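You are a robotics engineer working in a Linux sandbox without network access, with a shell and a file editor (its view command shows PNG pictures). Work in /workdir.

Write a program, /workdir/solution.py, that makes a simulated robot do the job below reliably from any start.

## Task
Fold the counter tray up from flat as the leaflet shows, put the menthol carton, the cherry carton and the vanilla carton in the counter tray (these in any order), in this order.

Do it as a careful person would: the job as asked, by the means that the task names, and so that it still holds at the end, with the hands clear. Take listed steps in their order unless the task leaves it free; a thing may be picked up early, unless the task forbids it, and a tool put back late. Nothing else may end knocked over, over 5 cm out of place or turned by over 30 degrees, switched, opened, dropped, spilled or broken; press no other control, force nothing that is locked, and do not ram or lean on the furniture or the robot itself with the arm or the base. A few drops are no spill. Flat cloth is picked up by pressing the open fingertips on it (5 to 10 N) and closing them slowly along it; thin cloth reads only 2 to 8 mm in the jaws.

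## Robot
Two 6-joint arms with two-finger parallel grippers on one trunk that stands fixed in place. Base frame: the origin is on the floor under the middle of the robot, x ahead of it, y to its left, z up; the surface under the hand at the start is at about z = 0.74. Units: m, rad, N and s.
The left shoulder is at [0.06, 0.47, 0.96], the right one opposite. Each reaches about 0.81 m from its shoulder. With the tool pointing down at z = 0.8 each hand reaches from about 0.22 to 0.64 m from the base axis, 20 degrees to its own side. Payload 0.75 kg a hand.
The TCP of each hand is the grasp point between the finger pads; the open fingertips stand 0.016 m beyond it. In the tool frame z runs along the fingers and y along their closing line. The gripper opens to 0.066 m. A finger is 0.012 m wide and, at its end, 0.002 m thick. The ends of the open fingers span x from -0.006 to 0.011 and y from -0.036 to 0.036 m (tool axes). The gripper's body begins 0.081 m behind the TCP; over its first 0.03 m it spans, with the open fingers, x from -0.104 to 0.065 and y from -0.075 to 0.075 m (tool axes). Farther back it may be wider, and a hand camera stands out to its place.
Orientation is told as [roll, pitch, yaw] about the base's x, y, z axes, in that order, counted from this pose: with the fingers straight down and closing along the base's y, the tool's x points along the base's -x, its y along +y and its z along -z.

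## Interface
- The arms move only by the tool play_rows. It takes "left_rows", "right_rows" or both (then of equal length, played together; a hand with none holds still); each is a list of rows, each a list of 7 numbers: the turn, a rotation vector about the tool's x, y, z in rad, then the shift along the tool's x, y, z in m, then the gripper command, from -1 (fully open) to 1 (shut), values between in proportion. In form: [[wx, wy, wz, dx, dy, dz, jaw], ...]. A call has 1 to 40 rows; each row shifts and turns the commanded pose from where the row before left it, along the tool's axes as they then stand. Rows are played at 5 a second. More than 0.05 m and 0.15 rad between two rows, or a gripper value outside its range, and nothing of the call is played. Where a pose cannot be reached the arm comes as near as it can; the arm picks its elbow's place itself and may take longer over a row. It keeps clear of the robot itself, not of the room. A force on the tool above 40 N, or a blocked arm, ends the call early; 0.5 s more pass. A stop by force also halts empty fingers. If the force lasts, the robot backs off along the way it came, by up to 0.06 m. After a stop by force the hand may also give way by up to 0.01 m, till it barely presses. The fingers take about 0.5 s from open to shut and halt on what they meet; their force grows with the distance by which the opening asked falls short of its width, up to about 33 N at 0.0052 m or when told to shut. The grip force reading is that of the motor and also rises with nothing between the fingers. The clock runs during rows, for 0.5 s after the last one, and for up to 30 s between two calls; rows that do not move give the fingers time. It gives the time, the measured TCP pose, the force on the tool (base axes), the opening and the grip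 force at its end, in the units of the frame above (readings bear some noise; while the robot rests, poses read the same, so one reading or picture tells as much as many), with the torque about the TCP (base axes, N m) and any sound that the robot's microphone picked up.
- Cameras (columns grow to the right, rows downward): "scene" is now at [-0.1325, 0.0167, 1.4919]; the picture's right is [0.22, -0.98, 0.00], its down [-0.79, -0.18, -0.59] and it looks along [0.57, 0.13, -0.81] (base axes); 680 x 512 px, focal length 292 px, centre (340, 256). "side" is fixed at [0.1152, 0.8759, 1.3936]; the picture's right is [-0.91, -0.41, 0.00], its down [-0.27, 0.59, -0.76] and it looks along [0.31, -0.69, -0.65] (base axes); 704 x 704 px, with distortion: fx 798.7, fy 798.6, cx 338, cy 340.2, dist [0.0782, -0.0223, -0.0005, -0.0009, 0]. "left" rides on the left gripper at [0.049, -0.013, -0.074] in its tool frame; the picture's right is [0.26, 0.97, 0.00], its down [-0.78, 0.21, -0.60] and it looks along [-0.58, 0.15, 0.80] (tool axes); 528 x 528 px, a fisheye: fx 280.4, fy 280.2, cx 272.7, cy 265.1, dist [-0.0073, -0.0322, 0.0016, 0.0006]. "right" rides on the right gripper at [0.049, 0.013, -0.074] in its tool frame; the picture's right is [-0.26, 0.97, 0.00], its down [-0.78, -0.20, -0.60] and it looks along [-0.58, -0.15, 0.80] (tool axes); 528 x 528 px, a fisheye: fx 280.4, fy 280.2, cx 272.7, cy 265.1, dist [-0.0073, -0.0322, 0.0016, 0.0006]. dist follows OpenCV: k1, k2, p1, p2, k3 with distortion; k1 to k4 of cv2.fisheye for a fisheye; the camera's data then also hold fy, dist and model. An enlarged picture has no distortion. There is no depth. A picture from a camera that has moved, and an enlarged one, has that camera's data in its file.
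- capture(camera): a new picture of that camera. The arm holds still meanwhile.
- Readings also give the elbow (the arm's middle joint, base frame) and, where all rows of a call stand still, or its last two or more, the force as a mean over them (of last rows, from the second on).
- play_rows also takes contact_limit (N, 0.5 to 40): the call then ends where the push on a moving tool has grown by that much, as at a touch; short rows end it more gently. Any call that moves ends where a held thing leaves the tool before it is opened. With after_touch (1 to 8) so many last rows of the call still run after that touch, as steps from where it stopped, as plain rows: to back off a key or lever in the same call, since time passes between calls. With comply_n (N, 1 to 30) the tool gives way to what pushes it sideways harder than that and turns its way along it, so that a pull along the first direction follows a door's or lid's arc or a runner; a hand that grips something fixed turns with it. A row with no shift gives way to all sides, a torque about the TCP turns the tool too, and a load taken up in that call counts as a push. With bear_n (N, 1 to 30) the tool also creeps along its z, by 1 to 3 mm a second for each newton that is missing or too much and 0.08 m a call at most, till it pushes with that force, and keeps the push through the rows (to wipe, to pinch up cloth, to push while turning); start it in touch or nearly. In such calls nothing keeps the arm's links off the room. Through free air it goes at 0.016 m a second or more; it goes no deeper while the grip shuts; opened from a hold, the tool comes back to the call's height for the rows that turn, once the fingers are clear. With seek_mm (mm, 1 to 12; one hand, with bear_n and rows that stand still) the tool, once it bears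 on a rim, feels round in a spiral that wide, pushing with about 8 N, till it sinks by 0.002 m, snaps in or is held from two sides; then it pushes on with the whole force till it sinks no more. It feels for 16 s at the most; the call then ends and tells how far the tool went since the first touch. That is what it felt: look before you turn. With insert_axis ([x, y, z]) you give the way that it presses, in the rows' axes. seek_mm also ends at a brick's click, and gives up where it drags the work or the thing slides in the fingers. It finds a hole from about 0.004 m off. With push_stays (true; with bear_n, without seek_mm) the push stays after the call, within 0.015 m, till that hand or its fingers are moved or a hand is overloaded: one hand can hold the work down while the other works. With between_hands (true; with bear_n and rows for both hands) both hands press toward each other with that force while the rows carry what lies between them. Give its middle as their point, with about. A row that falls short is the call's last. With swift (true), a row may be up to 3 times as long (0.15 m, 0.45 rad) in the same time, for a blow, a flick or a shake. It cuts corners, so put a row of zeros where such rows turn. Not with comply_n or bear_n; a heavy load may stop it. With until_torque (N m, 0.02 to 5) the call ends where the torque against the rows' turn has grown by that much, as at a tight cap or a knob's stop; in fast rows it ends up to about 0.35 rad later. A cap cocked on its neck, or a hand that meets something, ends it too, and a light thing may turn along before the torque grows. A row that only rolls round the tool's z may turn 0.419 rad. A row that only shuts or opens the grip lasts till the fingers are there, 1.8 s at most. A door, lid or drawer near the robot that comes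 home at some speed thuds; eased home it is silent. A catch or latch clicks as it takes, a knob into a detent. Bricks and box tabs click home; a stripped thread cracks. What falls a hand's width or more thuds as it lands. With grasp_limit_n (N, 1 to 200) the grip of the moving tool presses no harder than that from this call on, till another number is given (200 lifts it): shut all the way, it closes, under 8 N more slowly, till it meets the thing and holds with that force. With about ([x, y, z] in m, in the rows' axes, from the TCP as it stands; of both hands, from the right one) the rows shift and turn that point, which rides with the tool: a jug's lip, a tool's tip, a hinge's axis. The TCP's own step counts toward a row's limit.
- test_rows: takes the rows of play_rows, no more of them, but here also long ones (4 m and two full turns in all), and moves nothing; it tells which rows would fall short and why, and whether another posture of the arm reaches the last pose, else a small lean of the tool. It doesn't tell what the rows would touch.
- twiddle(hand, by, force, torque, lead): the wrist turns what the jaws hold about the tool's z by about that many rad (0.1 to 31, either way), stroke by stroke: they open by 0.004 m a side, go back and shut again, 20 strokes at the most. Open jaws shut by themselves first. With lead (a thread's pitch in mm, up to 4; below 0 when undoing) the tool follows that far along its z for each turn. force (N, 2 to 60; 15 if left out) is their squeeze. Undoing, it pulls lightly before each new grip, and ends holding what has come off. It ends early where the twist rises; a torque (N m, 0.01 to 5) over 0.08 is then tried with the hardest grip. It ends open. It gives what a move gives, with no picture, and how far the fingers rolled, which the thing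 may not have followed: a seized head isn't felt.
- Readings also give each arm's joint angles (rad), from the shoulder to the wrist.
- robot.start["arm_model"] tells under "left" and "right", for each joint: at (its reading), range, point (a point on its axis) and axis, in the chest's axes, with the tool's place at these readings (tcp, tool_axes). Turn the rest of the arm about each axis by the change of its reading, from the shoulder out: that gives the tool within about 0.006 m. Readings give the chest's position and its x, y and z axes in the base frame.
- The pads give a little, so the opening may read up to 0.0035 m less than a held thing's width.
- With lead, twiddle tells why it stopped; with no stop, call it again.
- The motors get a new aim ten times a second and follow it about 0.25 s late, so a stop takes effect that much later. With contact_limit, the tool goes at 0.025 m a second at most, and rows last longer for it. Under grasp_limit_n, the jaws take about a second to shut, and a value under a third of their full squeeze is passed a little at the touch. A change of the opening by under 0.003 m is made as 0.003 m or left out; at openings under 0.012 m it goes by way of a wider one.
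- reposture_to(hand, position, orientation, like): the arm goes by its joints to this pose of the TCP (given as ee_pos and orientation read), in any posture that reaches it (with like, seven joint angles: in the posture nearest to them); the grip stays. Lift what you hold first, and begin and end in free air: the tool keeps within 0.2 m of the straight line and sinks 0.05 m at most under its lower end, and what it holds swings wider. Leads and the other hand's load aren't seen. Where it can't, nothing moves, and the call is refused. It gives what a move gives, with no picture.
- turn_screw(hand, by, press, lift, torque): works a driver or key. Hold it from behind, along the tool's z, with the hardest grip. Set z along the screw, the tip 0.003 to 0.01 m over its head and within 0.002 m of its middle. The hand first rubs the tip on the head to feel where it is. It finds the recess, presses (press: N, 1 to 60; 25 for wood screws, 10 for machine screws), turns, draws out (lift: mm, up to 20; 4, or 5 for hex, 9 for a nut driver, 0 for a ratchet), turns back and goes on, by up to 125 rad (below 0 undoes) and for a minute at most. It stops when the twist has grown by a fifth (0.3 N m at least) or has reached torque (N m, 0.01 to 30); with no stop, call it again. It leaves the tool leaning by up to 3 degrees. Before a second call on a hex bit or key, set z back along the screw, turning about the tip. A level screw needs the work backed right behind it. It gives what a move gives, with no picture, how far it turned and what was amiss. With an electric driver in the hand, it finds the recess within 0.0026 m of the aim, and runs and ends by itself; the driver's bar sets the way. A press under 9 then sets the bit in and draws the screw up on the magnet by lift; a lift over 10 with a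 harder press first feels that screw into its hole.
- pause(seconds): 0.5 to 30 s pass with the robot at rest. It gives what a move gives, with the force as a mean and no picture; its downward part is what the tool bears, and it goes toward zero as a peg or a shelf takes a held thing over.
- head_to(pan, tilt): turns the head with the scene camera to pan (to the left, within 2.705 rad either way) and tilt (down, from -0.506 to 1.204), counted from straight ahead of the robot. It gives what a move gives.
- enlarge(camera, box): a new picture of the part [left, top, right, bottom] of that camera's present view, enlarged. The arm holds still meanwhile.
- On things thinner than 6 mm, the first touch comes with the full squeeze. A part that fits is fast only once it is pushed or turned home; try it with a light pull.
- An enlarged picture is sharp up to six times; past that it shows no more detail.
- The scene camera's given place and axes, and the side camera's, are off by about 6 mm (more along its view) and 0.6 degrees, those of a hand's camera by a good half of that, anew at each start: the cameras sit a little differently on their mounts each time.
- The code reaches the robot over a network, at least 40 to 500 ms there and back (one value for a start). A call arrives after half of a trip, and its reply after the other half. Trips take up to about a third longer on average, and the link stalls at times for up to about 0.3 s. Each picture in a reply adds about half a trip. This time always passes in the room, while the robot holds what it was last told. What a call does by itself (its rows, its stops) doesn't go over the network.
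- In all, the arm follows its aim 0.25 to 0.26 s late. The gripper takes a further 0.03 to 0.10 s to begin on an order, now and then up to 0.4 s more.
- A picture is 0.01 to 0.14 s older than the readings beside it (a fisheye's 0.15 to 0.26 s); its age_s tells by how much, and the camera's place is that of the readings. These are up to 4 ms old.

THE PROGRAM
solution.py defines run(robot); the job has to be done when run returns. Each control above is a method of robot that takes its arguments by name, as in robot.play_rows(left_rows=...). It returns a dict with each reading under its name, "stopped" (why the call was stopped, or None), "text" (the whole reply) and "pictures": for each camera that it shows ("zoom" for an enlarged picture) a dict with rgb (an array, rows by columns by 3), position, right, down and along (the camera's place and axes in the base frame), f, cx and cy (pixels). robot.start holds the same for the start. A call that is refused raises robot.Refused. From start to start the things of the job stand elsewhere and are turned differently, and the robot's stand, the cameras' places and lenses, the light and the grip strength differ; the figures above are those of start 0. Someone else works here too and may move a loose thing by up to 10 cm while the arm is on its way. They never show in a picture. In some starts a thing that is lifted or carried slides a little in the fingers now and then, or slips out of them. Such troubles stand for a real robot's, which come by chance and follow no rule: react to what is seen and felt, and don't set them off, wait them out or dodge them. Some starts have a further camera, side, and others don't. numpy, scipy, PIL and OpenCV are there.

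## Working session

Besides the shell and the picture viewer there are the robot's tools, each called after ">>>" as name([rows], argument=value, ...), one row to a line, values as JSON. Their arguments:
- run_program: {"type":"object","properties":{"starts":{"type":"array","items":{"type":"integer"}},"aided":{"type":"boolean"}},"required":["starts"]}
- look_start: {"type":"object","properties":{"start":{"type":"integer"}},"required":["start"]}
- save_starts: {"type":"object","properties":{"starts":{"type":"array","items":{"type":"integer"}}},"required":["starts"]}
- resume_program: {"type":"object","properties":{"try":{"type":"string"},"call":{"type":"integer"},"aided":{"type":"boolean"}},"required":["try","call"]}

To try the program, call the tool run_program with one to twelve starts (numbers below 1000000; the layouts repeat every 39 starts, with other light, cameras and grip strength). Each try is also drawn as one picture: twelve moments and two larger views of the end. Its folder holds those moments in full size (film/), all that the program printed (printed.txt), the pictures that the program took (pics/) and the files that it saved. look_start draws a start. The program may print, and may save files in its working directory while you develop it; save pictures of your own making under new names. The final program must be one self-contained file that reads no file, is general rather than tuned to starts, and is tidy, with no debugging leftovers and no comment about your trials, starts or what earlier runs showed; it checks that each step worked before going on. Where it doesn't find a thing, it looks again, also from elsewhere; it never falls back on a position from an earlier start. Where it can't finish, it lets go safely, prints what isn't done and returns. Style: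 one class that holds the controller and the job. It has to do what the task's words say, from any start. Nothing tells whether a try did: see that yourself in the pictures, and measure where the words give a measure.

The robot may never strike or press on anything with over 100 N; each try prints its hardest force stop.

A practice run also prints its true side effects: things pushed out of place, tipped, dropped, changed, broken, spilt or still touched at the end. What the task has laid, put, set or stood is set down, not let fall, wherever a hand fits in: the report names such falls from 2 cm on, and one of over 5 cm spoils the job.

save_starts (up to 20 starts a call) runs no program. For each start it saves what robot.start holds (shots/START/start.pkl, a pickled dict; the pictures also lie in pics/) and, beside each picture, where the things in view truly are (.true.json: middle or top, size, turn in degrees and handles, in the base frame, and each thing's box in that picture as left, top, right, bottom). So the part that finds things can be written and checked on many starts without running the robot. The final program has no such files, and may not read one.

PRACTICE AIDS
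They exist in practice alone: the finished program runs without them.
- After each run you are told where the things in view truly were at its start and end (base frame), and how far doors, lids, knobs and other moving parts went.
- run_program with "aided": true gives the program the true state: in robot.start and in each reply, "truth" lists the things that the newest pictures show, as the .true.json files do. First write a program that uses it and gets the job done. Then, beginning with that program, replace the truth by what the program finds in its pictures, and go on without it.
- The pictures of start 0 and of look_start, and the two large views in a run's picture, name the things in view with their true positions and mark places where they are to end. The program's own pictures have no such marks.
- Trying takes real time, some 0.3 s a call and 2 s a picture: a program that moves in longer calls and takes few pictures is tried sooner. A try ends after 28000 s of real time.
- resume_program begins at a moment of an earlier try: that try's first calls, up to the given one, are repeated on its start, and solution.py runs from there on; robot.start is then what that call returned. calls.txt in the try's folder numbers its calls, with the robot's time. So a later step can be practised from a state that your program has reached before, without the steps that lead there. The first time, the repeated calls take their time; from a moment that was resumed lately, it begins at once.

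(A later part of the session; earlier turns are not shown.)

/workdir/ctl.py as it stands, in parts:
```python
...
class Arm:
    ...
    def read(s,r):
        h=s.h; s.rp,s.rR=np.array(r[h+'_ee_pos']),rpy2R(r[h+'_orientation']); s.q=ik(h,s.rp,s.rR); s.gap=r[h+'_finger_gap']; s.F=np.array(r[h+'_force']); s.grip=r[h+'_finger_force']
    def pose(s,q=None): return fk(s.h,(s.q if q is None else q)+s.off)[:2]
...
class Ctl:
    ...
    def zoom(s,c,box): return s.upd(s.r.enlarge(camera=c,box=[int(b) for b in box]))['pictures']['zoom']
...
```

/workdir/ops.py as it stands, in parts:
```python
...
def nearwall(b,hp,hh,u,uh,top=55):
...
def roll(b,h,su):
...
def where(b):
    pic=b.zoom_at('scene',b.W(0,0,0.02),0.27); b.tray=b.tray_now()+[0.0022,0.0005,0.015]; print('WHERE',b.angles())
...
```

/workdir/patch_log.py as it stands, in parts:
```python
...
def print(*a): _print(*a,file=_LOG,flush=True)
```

```bash
cd /workdir; ls runs | tail -12; ls runs/069_start33 runs/069_start33/pics; ls shots/5 shots/5/pics; cat shots/5/pics/*scene.true.json | head -c 2500; python3 -c "
import pickle
d=pickle.load(open('shots/5/start.pkl','rb'))
for k,v in d.items():
    if k=='pictures':
        for c,p in v.items(): print(c,{a:(b if a!='rgb' else b.shape) for a,b in p.items()})
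    elif k not in('arm_model','text'): print(k,v)
"
```

```text
058_start33
059_start33
060_start33
061_start33
062_start33
063_start33
064_start33
065_start33
066_start33
067_start33
068_start33
069_start33
runs/069_start33:
calls.txt
film
film.png
log.txt
pics
printed.txt
solution.py
state_end1.pkl
state_shut.pkl

runs/069_start33/pics:
298_zoom.json
298_zoom.png
299_side.json
299_side.png
312_zoom.json
312_zoom.png
316_zoom.json
316_zoom.png
shots/5:
pics
start.pkl

shots/5/pics:
000_left.json
000_left.png
000_left.true.json
000_right.json
000_right.png
000_right.true.json
000_scene.json
000_scene.png
000_scene.true.json
000_side.json
000_side.png
000_side.true.json
{"time_s": 0.0, "things": [{"name": "counter tray", "centre": [0.428, 0.083, 0.741], "size": [0.231, 0.123, 0.003], "yaw": 90.0, "tilt": 0, "foot_top_z": [0.74, 0.743], "box": [300, 197, 378, 236]}, {"name": "menthol carton", "centre": [0.563, 0.406, 0.762], "size": [0.07, 0.044, 0.044], "yaw": 69.0, "tilt": 0, "foot_top_z": [0.74, 0.784], "box": [236, 163, 263, 183]}, {"name": "counter tray inside", "top": [0.424, 0.083, 0.743], "size": [0.187, 0.096], "yaw": 90.0}, {"name": "cherry carton", "centre": [0.547, -0.184, 0.762], "size": [0.07, 0.044, 0.044], "yaw": -170.0, "tilt": 0, "foot_top_z": [0.74, 0.784], "box": [417, 177, 438, 204]}, {"name": "vanilla carton", "centre": [0.656, -0.18, 0.762], "size": [0.07, 0.044, 0.044], "yaw": -92.0, "tilt": 0, "foot_top_z": [0.74, 0.784], "box": [413, 158, 437, 177]}, {"name": "counter tray right back ear", "centre": [0.342, 0.223, 0.741], "handles": [[0.346, 0.245, 0.741]], "moves": "turns", "axis": [1.0, -0.01, 0.0], "pivot": [0.339, 0.196, 0.741], "now": 0.0, "shut_open": [90.0, 0.0], "box": [280, 227, 301, 242]}, {"name": "counter tray right outer wall", "centre":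 [0.428, 0.225, 0.741], "moves": "turns", "axis": [1.0, -0.01, 0.0], "pivot": [0.428, 0.199, 0.741], "now": 0.0, "shut_open": [90.0, 0.0], "box": [283, 195, 307, 228]}, {"name": "counter tray right wall top", "centre": [0.429, 0.255, 0.741], "moves": "turns", "axis": [1.0, -0.01, 0.0], "pivot": [0.429, 0.252, 0.741], "now": 0.0, "shut_open": [90.0, 0.0], "box": [281, 196, 291, 225]}, {"name": "counter tray right inner wall", "centre": [0.429, 0.285, 0.741], "handles": [[0.429, 0.303, 0.741]], "moves": "turns", "axis": [1.0, -0.01, 0.0], "pivot": [0.429, 0.258, 0.741], "now": 0.0, "shut_open": [90.0, 0.0], "box": [265, 195, 289, 225]}, {"name": "counter tray back wall", "centre": [0.339, 0.083, 0.741], "moves": "turns", "axis": [0.01, 1.0, 0.0], "pivot": [0.366, 0.083, 0.741], "now": 0.0, "shut_open": [90.0, 0.0], "box": [298, 228, 375, 251]}, {"name": "counter tray right front ear", "centre": [0.515, 0.222, 0.741], "handles": [[0.511, 0.244, 0.741]], "moves": "turns", "axis": [1.0, -0.01, 0.0], "pivot": [0.517, 0.195, 0.741], "now": 0.0, "shut_open": [90.0, 0.0], "box": [292, 185, 311, 197]}, {"name": "counter tray front wall", "centre": [0.516, 0.082, 0.741], "moves": "turns", "axis": [-0.01, -1.0, 0.0], "pivot": [0.489, 0.083, 0.741], "now": 0.0, "shut_open": [90.0, 0.0], "box": [308, 185, 379, 204]}, {"name": "counter tray left back ear", "centre": stopped None
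t 0.0
left_ee_pos [0.3505, 0.2281, 0.9739]
left_orientation [0.007, 0.009, 0.0]
left_force [-0.3, 0.0, -0.8]
left_wrist_torque [0.04, -0.03, 0.01]
left_finger_gap 0.066
left_finger_force 0.1
left_joint angles [0.695, 0.105, 0.0, 1.731, 0.0, 1.316, 0.691]
left_elbow [0.13, 0.412, 1.252]
right_ee_pos [0.275, -0.0922, 1.0586]
right_orientation [-0.012, 0.006, 0.002]
right_force [0.8, -0.1, 0.3]
right_wrist_torque [0.03, -0.01, -0.01]
right_finger_gap 0.066
right_finger_force 0.0
right_joint angles [1.054, 0.274, 0.0, 1.211, 0.0, 1.67, 1.051]
right_elbow [0.128, -0.35, 1.2329]
chest position [0.0001, -0.0002, 0.96]
chest axes [[1.0, 0.0, 0.0], [0.0, 1.0, 0.0], [0.0, 0.0, 1.0]]
head pan, tilt [0.126, 1.035]
scene {'position': array([-0.1371,  0.0089,  1.4853]), 'right': array([ 0.126, -0.992,  0.   ]), 'down': array([-0.8534, -0.1084, -0.5098]), 'along': array([ 0.5058,  0.0643, -0.8603]), 'f': 295.6, 'cx': 340.0, 'cy': 256.0, 'age_s': 0.096, 'rgb': (512, 680, 3)}
right {'position': array([ 0.2275, -0.0782,  1.134 ]), 'right': array([ 0.2537,  0.9672, -0.0116]), 'down': array([ 0.7795, -0.1973,  0.5945]), 'along': array([ 0.5726, -0.1598, -0.8041]), 'f': 280.4, 'cx': 272.7, 'cy': 265.1, 'fy': 280.2, 'dist': array([-0.0073, -0.0322,  0.0016,  0.0006]), 'model': 'fisheye', 'age_s': 0.184, 'rgb': (528, 528, 3)}
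left {'position': array([0.302 , 0.2154, 1.0489]), 'right': array([-0.2557,  0.9667,  0.0095]), 'down': array([0.7802, 0.2005, 0.5925]), 'along': array([ 0.5709,  0.1589, -0.8055]), 'f': 280.4, 'cx': 272.7, 'cy': 265.1, 'fy': 280.2, 'dist': array([-0.0073, -0.0322,  0.0016,  0.0006]), 'model': 'fisheye', 'age_s': 0.229, 'rgb': (528, 528, 3)}
side {'position': array([0.2525, 0.852 , 1.3691]), 'right': array([-0.9695, -0.2451,  0.    ]), 'down': array([-0.1344,  0.5315, -0.8363]), 'along': array([ 0.205 , -0.8108, -0.5482]), 'f': 839.1, 'cx': 338.0, 'cy': 340.2, 'fy': 839.1, 'dist': array([ 0.0782, -0.0223, -0.0005, -0.0009,  0.    ]), 'model': 'radial', 'age_s': 0.102, 'rgb': (704, 704, 3)}
```

```bash
cd /workdir; python3 - <<'E'
import cv2,glob,numpy as np
ims=[cv2.resize(cv2.imread(glob.glob(f'shots/{i}/pics/*scene.png')[0]),(510,384),interpolation=cv2.INTER_AREA) for i in (0,5,14,17,26,33)]
cv2.imwrite('v/a.png',np.vstack([np.hstack(ims[:3]),np.hstack(ims[3:])]))
E
```

```text
(no output)
```

View /workdir/v/a.png

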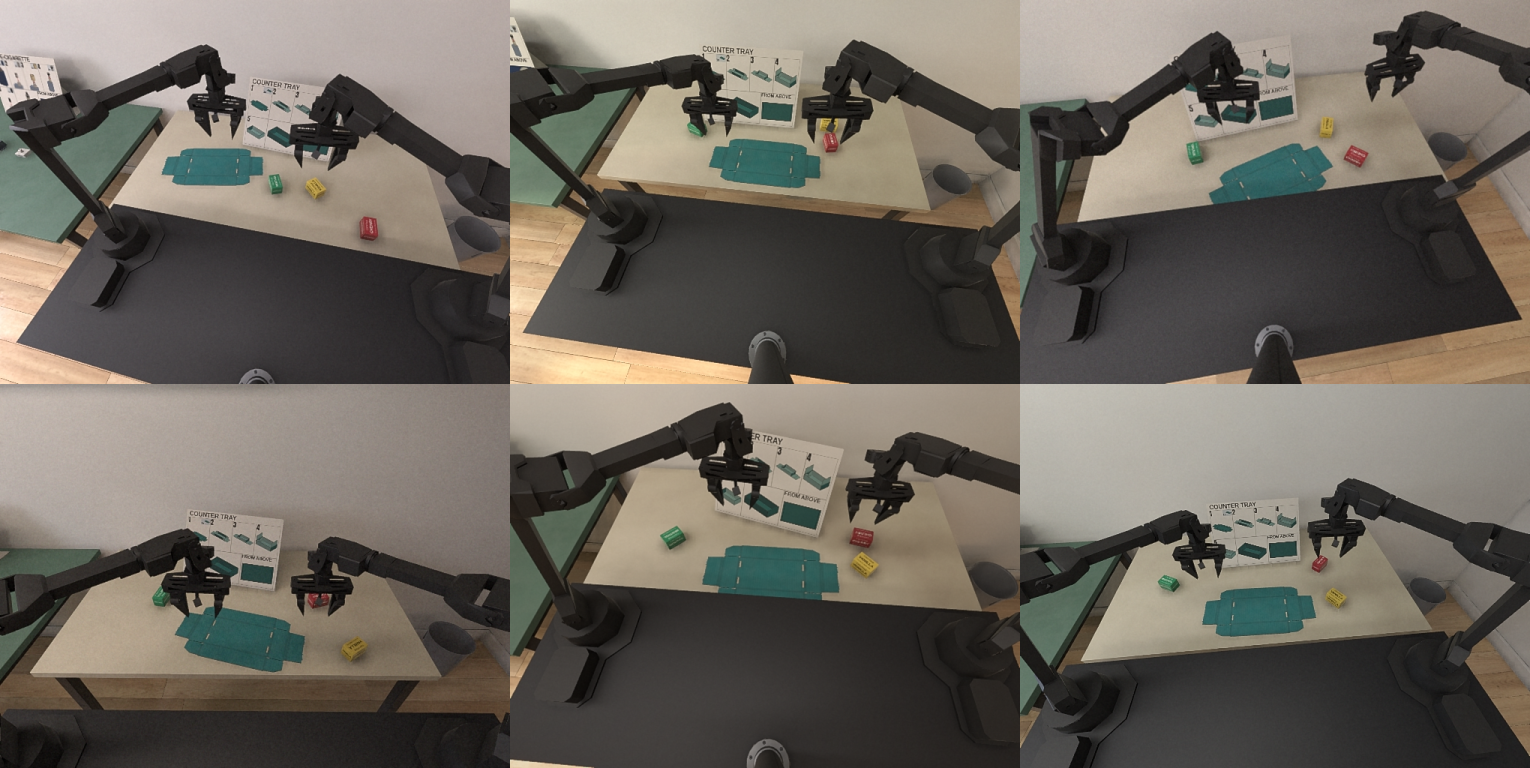

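```bash
cd /workdir; grep -H WHERE runs/06[2-9]*/log.txt | cut -c1-220; python3 - <<'E'
import cv2,glob,numpy as np,json
fs=[]
for f in sorted(glob.glob('runs/06[2-9]*/pics/*zoom.json')):
    j=json.load(open(f))
    if j['position'][0]<0: fs.append((f,round(j['f'])))
print(fs)
E
```

```text
runs/062_start33/log.txt:WHERE [0.381, 0.011, 0.741] yaw 88.0 tilt 0 bw=92 lbe=-33 lfe=-38 liw=-0 low=0 lwt=-0 rbe=-33 rfe=-38 riw=-0 row=0 rwt=-0
runs/062_start33/log.txt:WHERE [0.4, 0.001, 0.741] yaw 80.0 tilt 0 bw=92 fw=84 lbe=-33 lfe=-38 liw=-0 low=1 lwt=-0 rbe=4 rfe=-38 row=0 rwt=1
runs/063_start33/log.txt:WHERE [0.381, 0.011, 0.741] yaw 88.0 tilt 0 bw=92 lbe=-33 lfe=-38 liw=-0 low=0 lwt=-0 rbe=-33 rfe=-38 riw=-0 row=0 rwt=-0
runs/064_start33/log.txt:WHERE [0.381, 0.011, 0.741] yaw 88.0 tilt 0 bw=92 lbe=-33 lfe=-38 liw=-0 low=0 lwt=-0 rbe=-33 rfe=-38 riw=-0 row=0 rwt=-0
runs/064_start33/log.txt:WHERE [0.38, 0.006, 0.741] yaw 90.0 tilt 0 bw=81 lbe=-33 lfe=-38 liw=-0 low=1 lwt=-0 rbe=81 rfe=88 riw=-0 row=0 rwt=-0
runs/065_start33/log.txt:WHERE [0.381, 0.011, 0.741] yaw 88.0 tilt 0 bw=92 lbe=-33 lfe=-38 liw=-0 low=0 lwt=-0 rbe=-33 rfe=-38 riw=-0 row=0 rwt=-0
runs/065_start33/log.txt:WHERE [0.381, 0.007, 0.741] yaw 90.0 tilt 0 bw=81 lbe=-33 lfe=-32 liw=-0 low=0 lwt=-0 rbe=85 rfe=89 riw=-0 row=0 rwt=-0
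runs/066_start33/log.txt:WHERE [0.385, 0.006, 0.743] yaw 90.0 tilt 1 bw=92 fw=91 lbe=-32 lfe=-32 liw=-0 low=1 lwt=0 rbe=89 rfe=89 riw=59 row=51
runs/067_start33/log.txt:WHERE [0.383, 0.005, 0.742] yaw 90.0 tilt 0 bw=88 fw=89 lbe=-33 lfe=-30 liw=-0 low=1 lwt=-0 rbe=86 rfe=89 riw=34 row=52
runs/068_start33/log.txt:WHERE [0.385, 0.008, 0.741] yaw 89.0 tilt 0 bw=87 fw=88 lbe=-33 lfe=-30 low=0 lwt=-0 rbe=90 rfe=90 riw=100 row=90 rwt=79
runs/069_start33/log.txt:WHERE [0.386, 0.012, 0.741] yaw 89.0 tilt 0 bw=88 lbe=-33 lfe=-30 liw=-0 low=0 lwt=-0 rbe=90 rfe=90 riw=88 row=89 rwt=91
[('runs/062_start33/pics/197_zoom.json', 1116), ('runs/062_start33/pics/233_zoom.json', 1116), ('runs/063_start33/pics/198_zoom.json', 1116), ('runs/063_start33/pics/208_zoom.json', 3092), ('runs/063_start33/pics/212_zoom.json', 3092), ('runs/063_start33/pics/215_zoom.json', 3092), ('runs/063_start33/pics/218_zoom.json', 3092), ('runs/063_start33/pics/220_zoom.json', 3092), ('runs/064_start33/pics/198_zoom.json', 1116), ('runs/064_start33/pics/210_zoom.json', 2881), ('runs/064_start33/pics/212_zoom.json', 2881), ('runs/064_start33/pics/216_zoom.json', 2881), ('runs/064_start33/pics/231_zoom.json', 3028), ('runs/064_start33/pics/234_zoom.json', 3028), ('runs/064_start33/pics/238_zoom.json', 3028), ('runs/064_start33/pics/246_zoom.json', 1116), ('runs/065_start33/pics/198_zoom.json', 1116), ('runs/065_start33/pics/210_zoom.json', 2881), ('runs/065_start33/pics/212_zoom.json', 2881), ('runs/065_start33/pics/227_zoom.json', 3092), ('runs/065_start33/pics/229_zoom.json', 3092), ('runs/065_start33/pics/239_zoom.json', 1116), ('runs/066_start33/pics/291_zoom.json', 1118), ('runs/067_start33/pics/240_zoom.json', 1116), ('runs/067_start33/pics/289_zoom.json', 1118), ('runs/068_start33/pics/302_zoom.json', 1122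), ('runs/069_start33/pics/312_zoom.json', 2970), ('runs/069_start33/pics/316_zoom.json', 1118)]
```

```bash
cd /workdir; cat runs/069_start33/pics/316_zoom.json; python3 - <<'E'
import cv2,glob,numpy as np,json
fs=['runs/062_start33/pics/197_zoom.png','runs/064_start33/pics/246_zoom.png','runs/067_start33/pics/289_zoom.png','runs/069_start33/pics/316_zoom.png']
ims=[cv2.imread(f) for f in fs]; print(ims[0].shape)
ims=[i[100:420] for i in ims]
cv2.imwrite('v/a.png',np.vstack([np.hstack(ims[:2]),np.hstack(ims[2:])]))
E
```

```text
{"position": [-0.1246, -0.0081, 1.5006], "right": [-0.097, -0.9953, 0.0], "down": [-0.739, 0.072, -0.6698], "along": [0.6667, -0.065, -0.7425], "f": 1118.0, "cx": 426.6, "cy": 110.3, "age_s": 0.131}(512, 680, 3)
```

View /workdir/v/a.png

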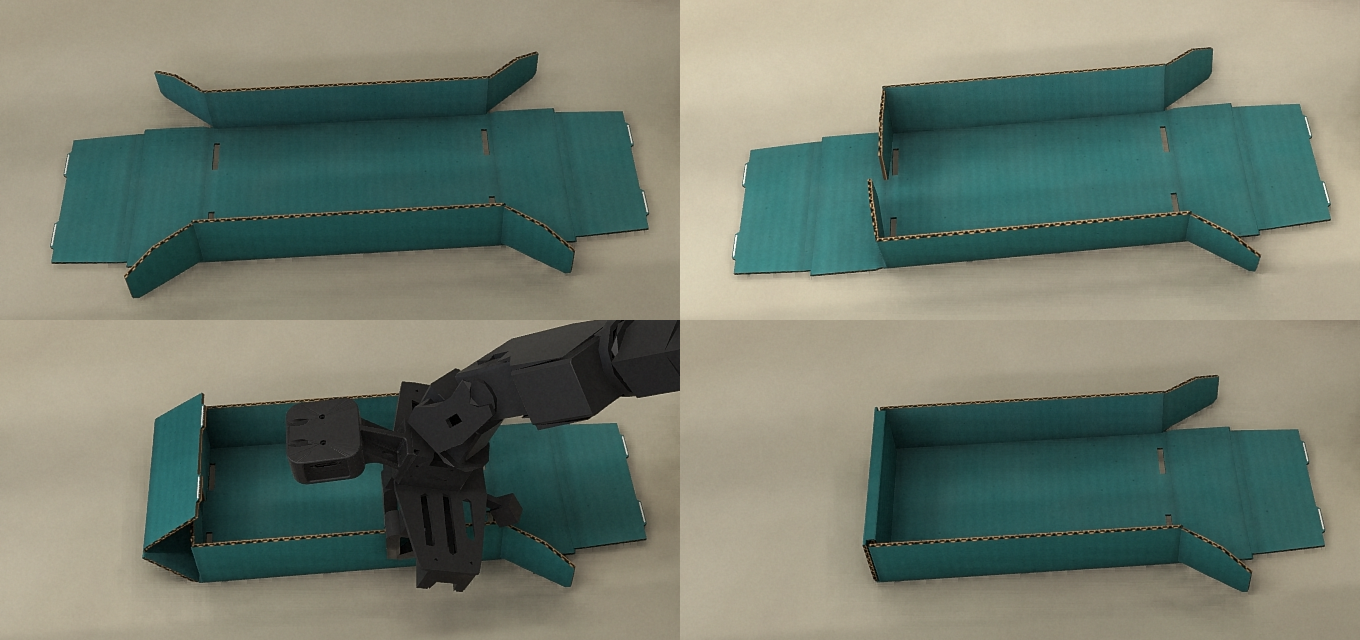

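```bash
cd /workdir
cat e41.py | head -20; python3 - <<'E'
import json,glob,numpy as np
for i in range(39):
    T={}
    for f in glob.glob(f'shots/{i}/pics/*.true.json'):
        for t in json.load(open(f))['things']: T[t['name']]=t
    o=f'{i:2d}'
    for n in T:
        if n.startswith('counter tray '): continue
        t=T[n]; o+=f" {n[:4]}({t['centre'][0]:.2f},{t['centre'][1]:.2f},{t['yaw']%180:.0f})"
    print(o)
print([ (n,t) for n,t in T.items() if 'leaf' in n])
E
```

```text
def job(b):
    V=[]
    for u,v,z,yaw,tu,tv in ((0.15,0,0.12,-1.57,0.1,0),(0.12,0.0,0.07,-1.57,0.45,0),(0.12,-0.03,0.08,-1.57,0.2,0.3),(0.13,0.05,0.06,-0.8,0.2,-0.2),(0.2,0,0.07,0,0.65,0),(0.16,0,0.08,0,0.0,0),(0.13,0.04,0.06,0.8,0.3,-0.1),(0.13,0.05,0.06,1.57,0.1,0.15),(0.13,-0.03,0.07,1.57,0.3,-0.3),(0.14,0,0.12,1.57,0.45,0)):
        P={h:(b.W(-SG[h]*u,v,z),Rx(SG[h]*tu)@Ry(-tv)@Rz(SG[h]*yaw)@R0) for h in SG}
        b.play({h:b.jto(h,*P[h]) for h in SG}); b.show('cal')
        for h in SG: b.view(h); V.append((h,b.arm[h].q.copy(),b.arm[h].qc.copy(),b.arm[h].run.copy()))
    pickle.dump(V,open('V.pkl','wb')); b.mark('cal0'); b.solve(); b.mark('cal')
 0 coun(0.50,0.35,101) ment(0.44,0.06,22) cher(0.30,-0.30,179) vani(0.45,-0.11,39)
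 1 coun(0.28,0.05,85) ment(0.52,0.35,61) cher(0.51,-0.03,69) vani(0.35,-0.36,117)
 2 coun(0.48,-0.00,108) ment(0.54,0.30,19) cher(0.50,-0.32,66) vani(0.37,-0.32,161)
 3 coun(0.40,0.09,91) ment(0.47,0.36,148) cher(0.53,-0.28,166) vani(0.43,-0.27,6)
 4 coun(0.37,-0.05,64) ment(0.54,0.32,177) cher(0.31,-0.36,33) vani(0.43,-0.25,65)
 5 coun(0.43,0.08,90) ment(0.56,0.41,69) cher(0.55,-0.18,10) vani(0.66,-0.18,88)
 6 coun(0.45,-0.08,70) ment(0.39,0.35,48) cher(0.47,-0.41,95) vani(0.56,-0.33,176)
 7 coun(0.41,-0.10,80) ment(0.44,0.25,137) cher(0.64,-0.37,121) vani(0.44,-0.38,141)
 8 coun(0.43,-0.06,103) ment(0.50,0.33,114) cher(0.34,-0.43,123) vani(0.44,-0.43,90)
 9 coun(0.37,-0.02,68) ment(0.42,0.26,174) cher(0.52,-0.28,159) vani(0.31,-0.31,151)
10 coun(0.47,-0.06,115) ment(0.50,0.41,95) cher(0.63,-0.28,37) vani(0.48,-0.34,6)
11 coun(0.53,0.05,86) ment(0.61,0.35,126) cher(0.43,-0.29,101) vani(0.33,-0.18,29)
12 coun(0.32,0.04,56) ment(0.42,0.36,49) cher(0.54,-0.26,43) vani(0.37,-0.32,75)
13 coun(0.39,0.10,83) ment(0.63,0.39,39) cher(0.66,-0.12,148) vani(0.45,-0.19,124)
14 coun(0.29,-0.07,110) ment(0.44,0.21,9) cher(0.33,-0.39,48) vani(0.49,-0.31,163)
15 coun(0.42,-0.03,119) ment(0.40,0.41,159) cher(0.31,-0.41,165) vani(0.34,-0.27,10)
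16 coun(0.36,-0.03,68) ment(0.63,0.10,85) cher(0.56,-0.22,156) vani(0.38,-0.36,116)
17 coun(0.48,0.04,76) ment(0.66,0.37,169) cher(0.65,-0.26,108) vani(0.41,-0.34,123)
18 coun(0.44,0.01,81) ment(0.44,0.35,77) cher(0.64,-0.20,7) vani(0.40,-0.43,106)
19 coun(0.45,-0.04,62) ment(0.65,0.21,151) cher(0.62,-0.38,114) vani(0.37,-0.34,62)
20 coun(0.30,0.02,60) ment(0.36,0.28,38) cher(0.39,-0.43,40) vani(0.50,-0.18,112)
21 coun(0.37,-0.04,97) ment(0.64,0.30,150) cher(0.39,-0.41,112) vani(0.57,-0.29,30)
22 coun(0.44,-0.11,118) ment(0.30,0.28,129) cher(0.31,-0.33,17) vani(0.58,-0.40,152)
23 coun(0.39,-0.10,104) ment(0.58,0.22,153) cher(0.65,-0.31,152) vani(0.36,-0.37,98)
24 coun(0.36,-0.02,39) ment(0.51,0.36,171) cher(0.43,-0.26,85) vani(0.30,-0.27,174)
25 coun(0.51,0.05,72) ment(0.41,0.29,51) cher(0.32,-0.09,172) vani(0.54,-0.34,43)
26 coun(0.31,0.03,91) ment(0.42,0.39,135) cher(0.47,-0.29,78) vani(0.35,-0.29,46)
27 coun(0.32,0.01,100) ment(0.48,0.22,153) cher(0.48,-0.22,161) vani(0.45,-0.34,138)
28 coun(0.43,0.04,117) ment(0.62,0.29,145) cher(0.30,-0.28,2) vani(0.45,-0.24,151)
29 coun(0.37,0.00,77) ment(0.41,0.40,30) cher(0.51,-0.25,119) vani(0.42,-0.24,1)
30 coun(0.50,-0.03,104) ment(0.57,0.31,69) cher(0.61,-0.33,160) vani(0.30,-0.15,56)
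31 coun(0.36,-0.01,145) ment(0.45,0.29,140) cher(0.51,-0.39,64) vani(0.32,-0.29,151)
32 coun(0.45,0.04,87) ment(0.44,0.34,28) cher(0.54,-0.28,152) vani(0.34,-0.27,62)
33 coun(0.38,0.01,88) ment(0.55,0.41,63) cher(0.60,-0.29,134) vani(0.40,-0.31,38)
34 coun(0.35,-0.11,80) ment(0.46,0.33,51) cher(0.53,-0.27,90) vani(0.61,-0.24,47)
35 coun(0.42,-0.01,120) ment(0.40,0.34,138) cher(0.50,-0.28,39) vani(0.35,-0.29,112)
36 coun(0.41,-0.07,88) ment(0.45,0.24,59) cher(0.47,-0.37,151) vani(0.28,-0.41,90)
37 coun(0.31,-0.05,105) ment(0.30,0.29,4) cher(0.50,-0.33,174) vani(0.36,-0.43,136)
38 coun(0.40,0.03,63) ment(0.47,0.33,18) cher(0.61,-0.19,118) vani(0.34,-0.23,156)
[]
```

```bash
cd /workdir; mkdir -p src; cat > src/a_model.py <<'E'
"""Fold a roll-end counter tray up from its flat blank and put three cartons into it.

Lengths are in metres and fold angles in degrees. The tray's own frame has u along its length
(towards the left arm), v across it (towards the robot) and z up from the table top.
"""
import itertools
from types import SimpleNamespace

import cv2
import numpy as np
from scipy import ndimage
from scipy.optimize import least_squares
from scipy.spatial.transform import Rotation

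TABLE = 0.74
X, Y, Z = np.eye(3)
SIGNS = (1, -1)


def unit(vector):
    vector = np.asarray(vector, float)
    return vector / np.linalg.norm(vector, axis=-1, keepdims=True)


def turn(rotvec):
    return cv2.Rodrigues(np.asarray(rotvec, float))[0]


def rotvec_of(matrix):
    return Rotation.from_matrix(matrix).as_rotvec()


def spin(axis, degrees):
    return turn(np.radians(degrees) * np.asarray(axis, float))


def sind(degrees):
    return np.sin(np.radians(degrees))


def cosd(degrees):
    return np.cos(np.radians(degrees))


def ramp(first, last, step):
    """Even steps, none longer than step, from just after first up to last."""
    return np.linspace(first, last, int(np.ceil(abs(last - first) / step - 1e-9)) + 1)[1:]


# ---------------------------------------------------------------------------------------------
# The blank and the cartons

CARD = 0.003
FLOOR_U, FLOOR_V = 0.1159, 0.0614
EAR_U = 0.11245
WALL, OUTER, TOP, INNER = 0.0536, 0.053, 0.0067, 0.0504
CARTON = np.array([0.07, 0.044, 0.044])

# A point on each crease and its axis, in the flat blank.
CREASES = {('wall', sv): (sv * FLOOR_V * Y, sv * X) for sv in SIGNS}
CREASES.update({('ear', su, sv): (su * EAR_U * X, -su * Y) for su in SIGNS for sv in SIGNS})
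CREASES.update({(name, su): (su * u * X, -su * Y) for su in SIGNS for name, u in (
    ('outer', FLOOR_U), ('top', FLOOR_U + OUTER), ('inner', FLOOR_U + OUTER + TOP))})
# A state of the tray is x, y, yaw and then the fold angle of each crease.
FOLD = {crease: 3 + k for k, crease in enumerate(CREASES)}


def make_panel(outline_mm, creases, signs=(1, 1), solid=True):
    """A convex slab of card: its face planes, which of them are teal, and points on its edges."""
    corners = np.c_[np.array(outline_mm) * signs / 1000, np.zeros(len(outline_mm))]
    top = CARD if solid else CARD + 1e-4
    planes, teal, points, tangents = [[0, 0, 1, top], [0, 0, -1, 0]], [solid, solid], [], []
    for a, b in zip(corners, np.roll(corners, -1, 0)):
        normal = np.cross(unit(b - a), Z)
        normal *= np.sign(normal @ (a - corners.mean(0)))
        planes.append([*normal, normal @ a])
        teal.append(any(max(abs(np.cross(p - at, axis)[2]) for p in (a, b)) < 1e-6 for at, axis in CREASES.values()))
        count = int(np.linalg.norm(b - a) / 0.005)
        for k, z in itertools.product(range(count), (0, top)):
            points.append(a + (b - a) * (k + 0.5) / count + z * Z)
            tangents.append(unit(b - a))
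    return SimpleNamespace(creases=creases, corners=corners, points=np.array(points), tangents=np.array(tangents),
                           planes=np.array(planes + planes[:8 - len(planes)]), teal=np.resize(teal, 8))


def make_blank():
    def box(u0, u1, v0, v1):
        return [(u0, v0), (u1, v0), (u1, v1), (u0, v1)]

    ear = [(112.45, 113), (144, 111), (168.9, 97.3), (168.9, 68.3), (165.3, 64.6), (112.45, 64.4)]
    panels = [make_panel(box(-115.9, 115.9, -61.4, 61.4), [])]
    for s in SIGNS:
        flap = [('outer', s), ('top', s), ('inner', s)]
        panels += [make_panel(box(-112.45, 112.45, 61.4, 115), [('wall', s)], (1, s)),
                   make_panel(box(115.9, 168.9, -63.2, 63.2), flap[:1], (s, 1)),
                   make_panel(box(168.9, 175.6, -59.3, 59.3), flap[:2], (s, 1)),
                   make_panel([(175.6, -59.3), (226, -56.3), (226, 56.3), (175.6, 59.3)], flap, (s, 1))]
        for sv in SIGNS:
            panels += [make_panel(ear, [('wall', sv), ('ear', s, sv)], (s, sv)),
                       make_panel(box(226, 229, 20.5, 44.5), flap, (s, sv), solid=False),
                       make_panel(box(106.2, 110.8, 19.8, 45.4), [], (s, sv), solid=False)]
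    return panels


PANELS = make_blank()


def lying(pose):
    """Origin and axes of something that lies on the table at x, y, yaw."""
    return np.array([pose[0], pose[1], TABLE]), spin(Z, pose[2])


def place(panel, state):
    """Origin and axes that carry a panel from the flat blank to where it is in this state."""
    origin, axes = lying(state)
    for crease in panel.creases:
        at, axis = CREASES[crease]
        at = at + Z * CARD / 2
        folded = axes @ spin(axis, state[FOLD[crease]])
        origin, axes = origin + (axes - folded) @ at, folded
    return origin, axes


def cast(eye, targets, state, panels):
    """For rays from eye through targets: the depth of the first hit (1 at the target), and if it is teal."""
    depth, teal = np.full(len(targets), np.inf), np.zeros(len(targets), bool)
    rays = (targets - eye).T.astype('f4')
    for panel in panels:
        origin, axes = place(panel, state)
        normals = panel.planes[:, :3] @ axes.T
        slope = normals.astype('f4') @ rays + np.float32(1e-12)
        meet = (panel.planes[:, 3] - normals @ (eye - origin)).astype('f4')[:, None] / slope
        entering = np.where(slope < 0, meet, 0)
        enter = entering.max(0)
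        hit = (enter < np.where(slope > 0, meet, np.inf).min(0)) & (enter < depth)
        depth[hit], teal[hit] = enter[hit], panel.teal[entering[:, hit].argmax(0)]
    return depth, teal


def edge_points(state):
    placed = [(panel, *place(panel, state)) for panel in PANELS]
    return (np.vstack([origin + panel.points @ axes.T for panel, origin, axes in placed]),
            np.vstack([panel.tangents @ axes.T for panel, _, axes in placed]))


def carton_corners(pose):
    origin, axes = lying(pose)
    return origin + (np.array(list(itertools.product((-0.5, 0.5), (-0.5, 0.5), (0, 1)))) * CARTON) @ axes.T


E
cat > t2.py <<'E'
exec(open('src/a_model.py').read())
import pickle,json,glob
np.set_printoptions(precision=2,suppress=True,linewidth=200)
def project(p,P):
    d=P-p['position']; z=d@p['along']; return np.stack([p['cx']+p['f']*(d@p['right'])/z,p['cy']+p['f']*(d@p['down'])/z],-1)
ims=[];S={}
for i in range(39):
    p=pickle.load(open(f'shots/{i}/start.pkl','rb'))['pictures']['scene']; rgb=p['rgb'].astype('f4')
    gx,gy=np.meshgrid(np.arange(0.95,0.15,-0.004),np.arange(0.75,-0.75,-0.004),indexing='ij'); G=np.stack([gx,gy,gx*0+TABLE],-1)
    uv=project(p,G).astype('f4'); o=cv2.remap(rgb,uv[...,0],uv[...,1],cv2.INTER_LINEAR)
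    m=o[(gx>0.33)&(gx<0.5)&(abs(gy)<0.45)]; L=m.sum(1); w=np.median(m[L>np.percentile(L,55)],0); o=o/w
    o=cv2.GaussianBlur(o,(0,0),1.0)
    s=o.sum(2)+0.05; a=(o[...,1]-o[...,0])/s; b=(o[...,2]-(o[...,0]+o[...,1])/2)/s
    if i in (0,1,5,14,17,26,32,33,20):
        v=np.clip(np.stack([128+b*3000,128+a*3000,s/3*200],-1),0,255).astype('u1'); ims.append(v)
    for t in json.load(open(f'shots/{i}/pics/000_scene.true.json'))['things']:
        if t['name'] in('counter tray',) or 'carton' in t['name']:
            c=project(p,np.array(t['centre'])).round().astype(int); q=(rgb/w)[c[1]-4:c[1]+5,c[0]-4:c[0]+5].reshape(-1,3); S.setdefault(t['name'],[]).append(np.median(q,0))
    S.setdefault('w',[]).append(w)
for k,v in S.items(): print(k,np.percentile(v,[10,50,90],axis=0).ravel())
cv2.imwrite('v/a.png',np.vstack([np.hstack(ims[k:k+3]) for k in (0,3,6)]))
E
python3 t2.py
```

```text
counter tray [0.26 0.57 0.64 0.29 0.62 0.7  0.33 0.71 0.79]
menthol carton [0.3  0.57 0.47 0.34 0.73 0.59 0.45 0.86 0.73]
cherry carton [0.6  0.29 0.33 0.74 0.33 0.39 0.82 0.42 0.48]
vanilla carton [0.72 0.65 0.39 0.95 0.87 0.47 1.06 0.98 0.52]
w [156.2  141.26 119.04 171.36 156.93 133.69 197.9  184.43 158.76]
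```

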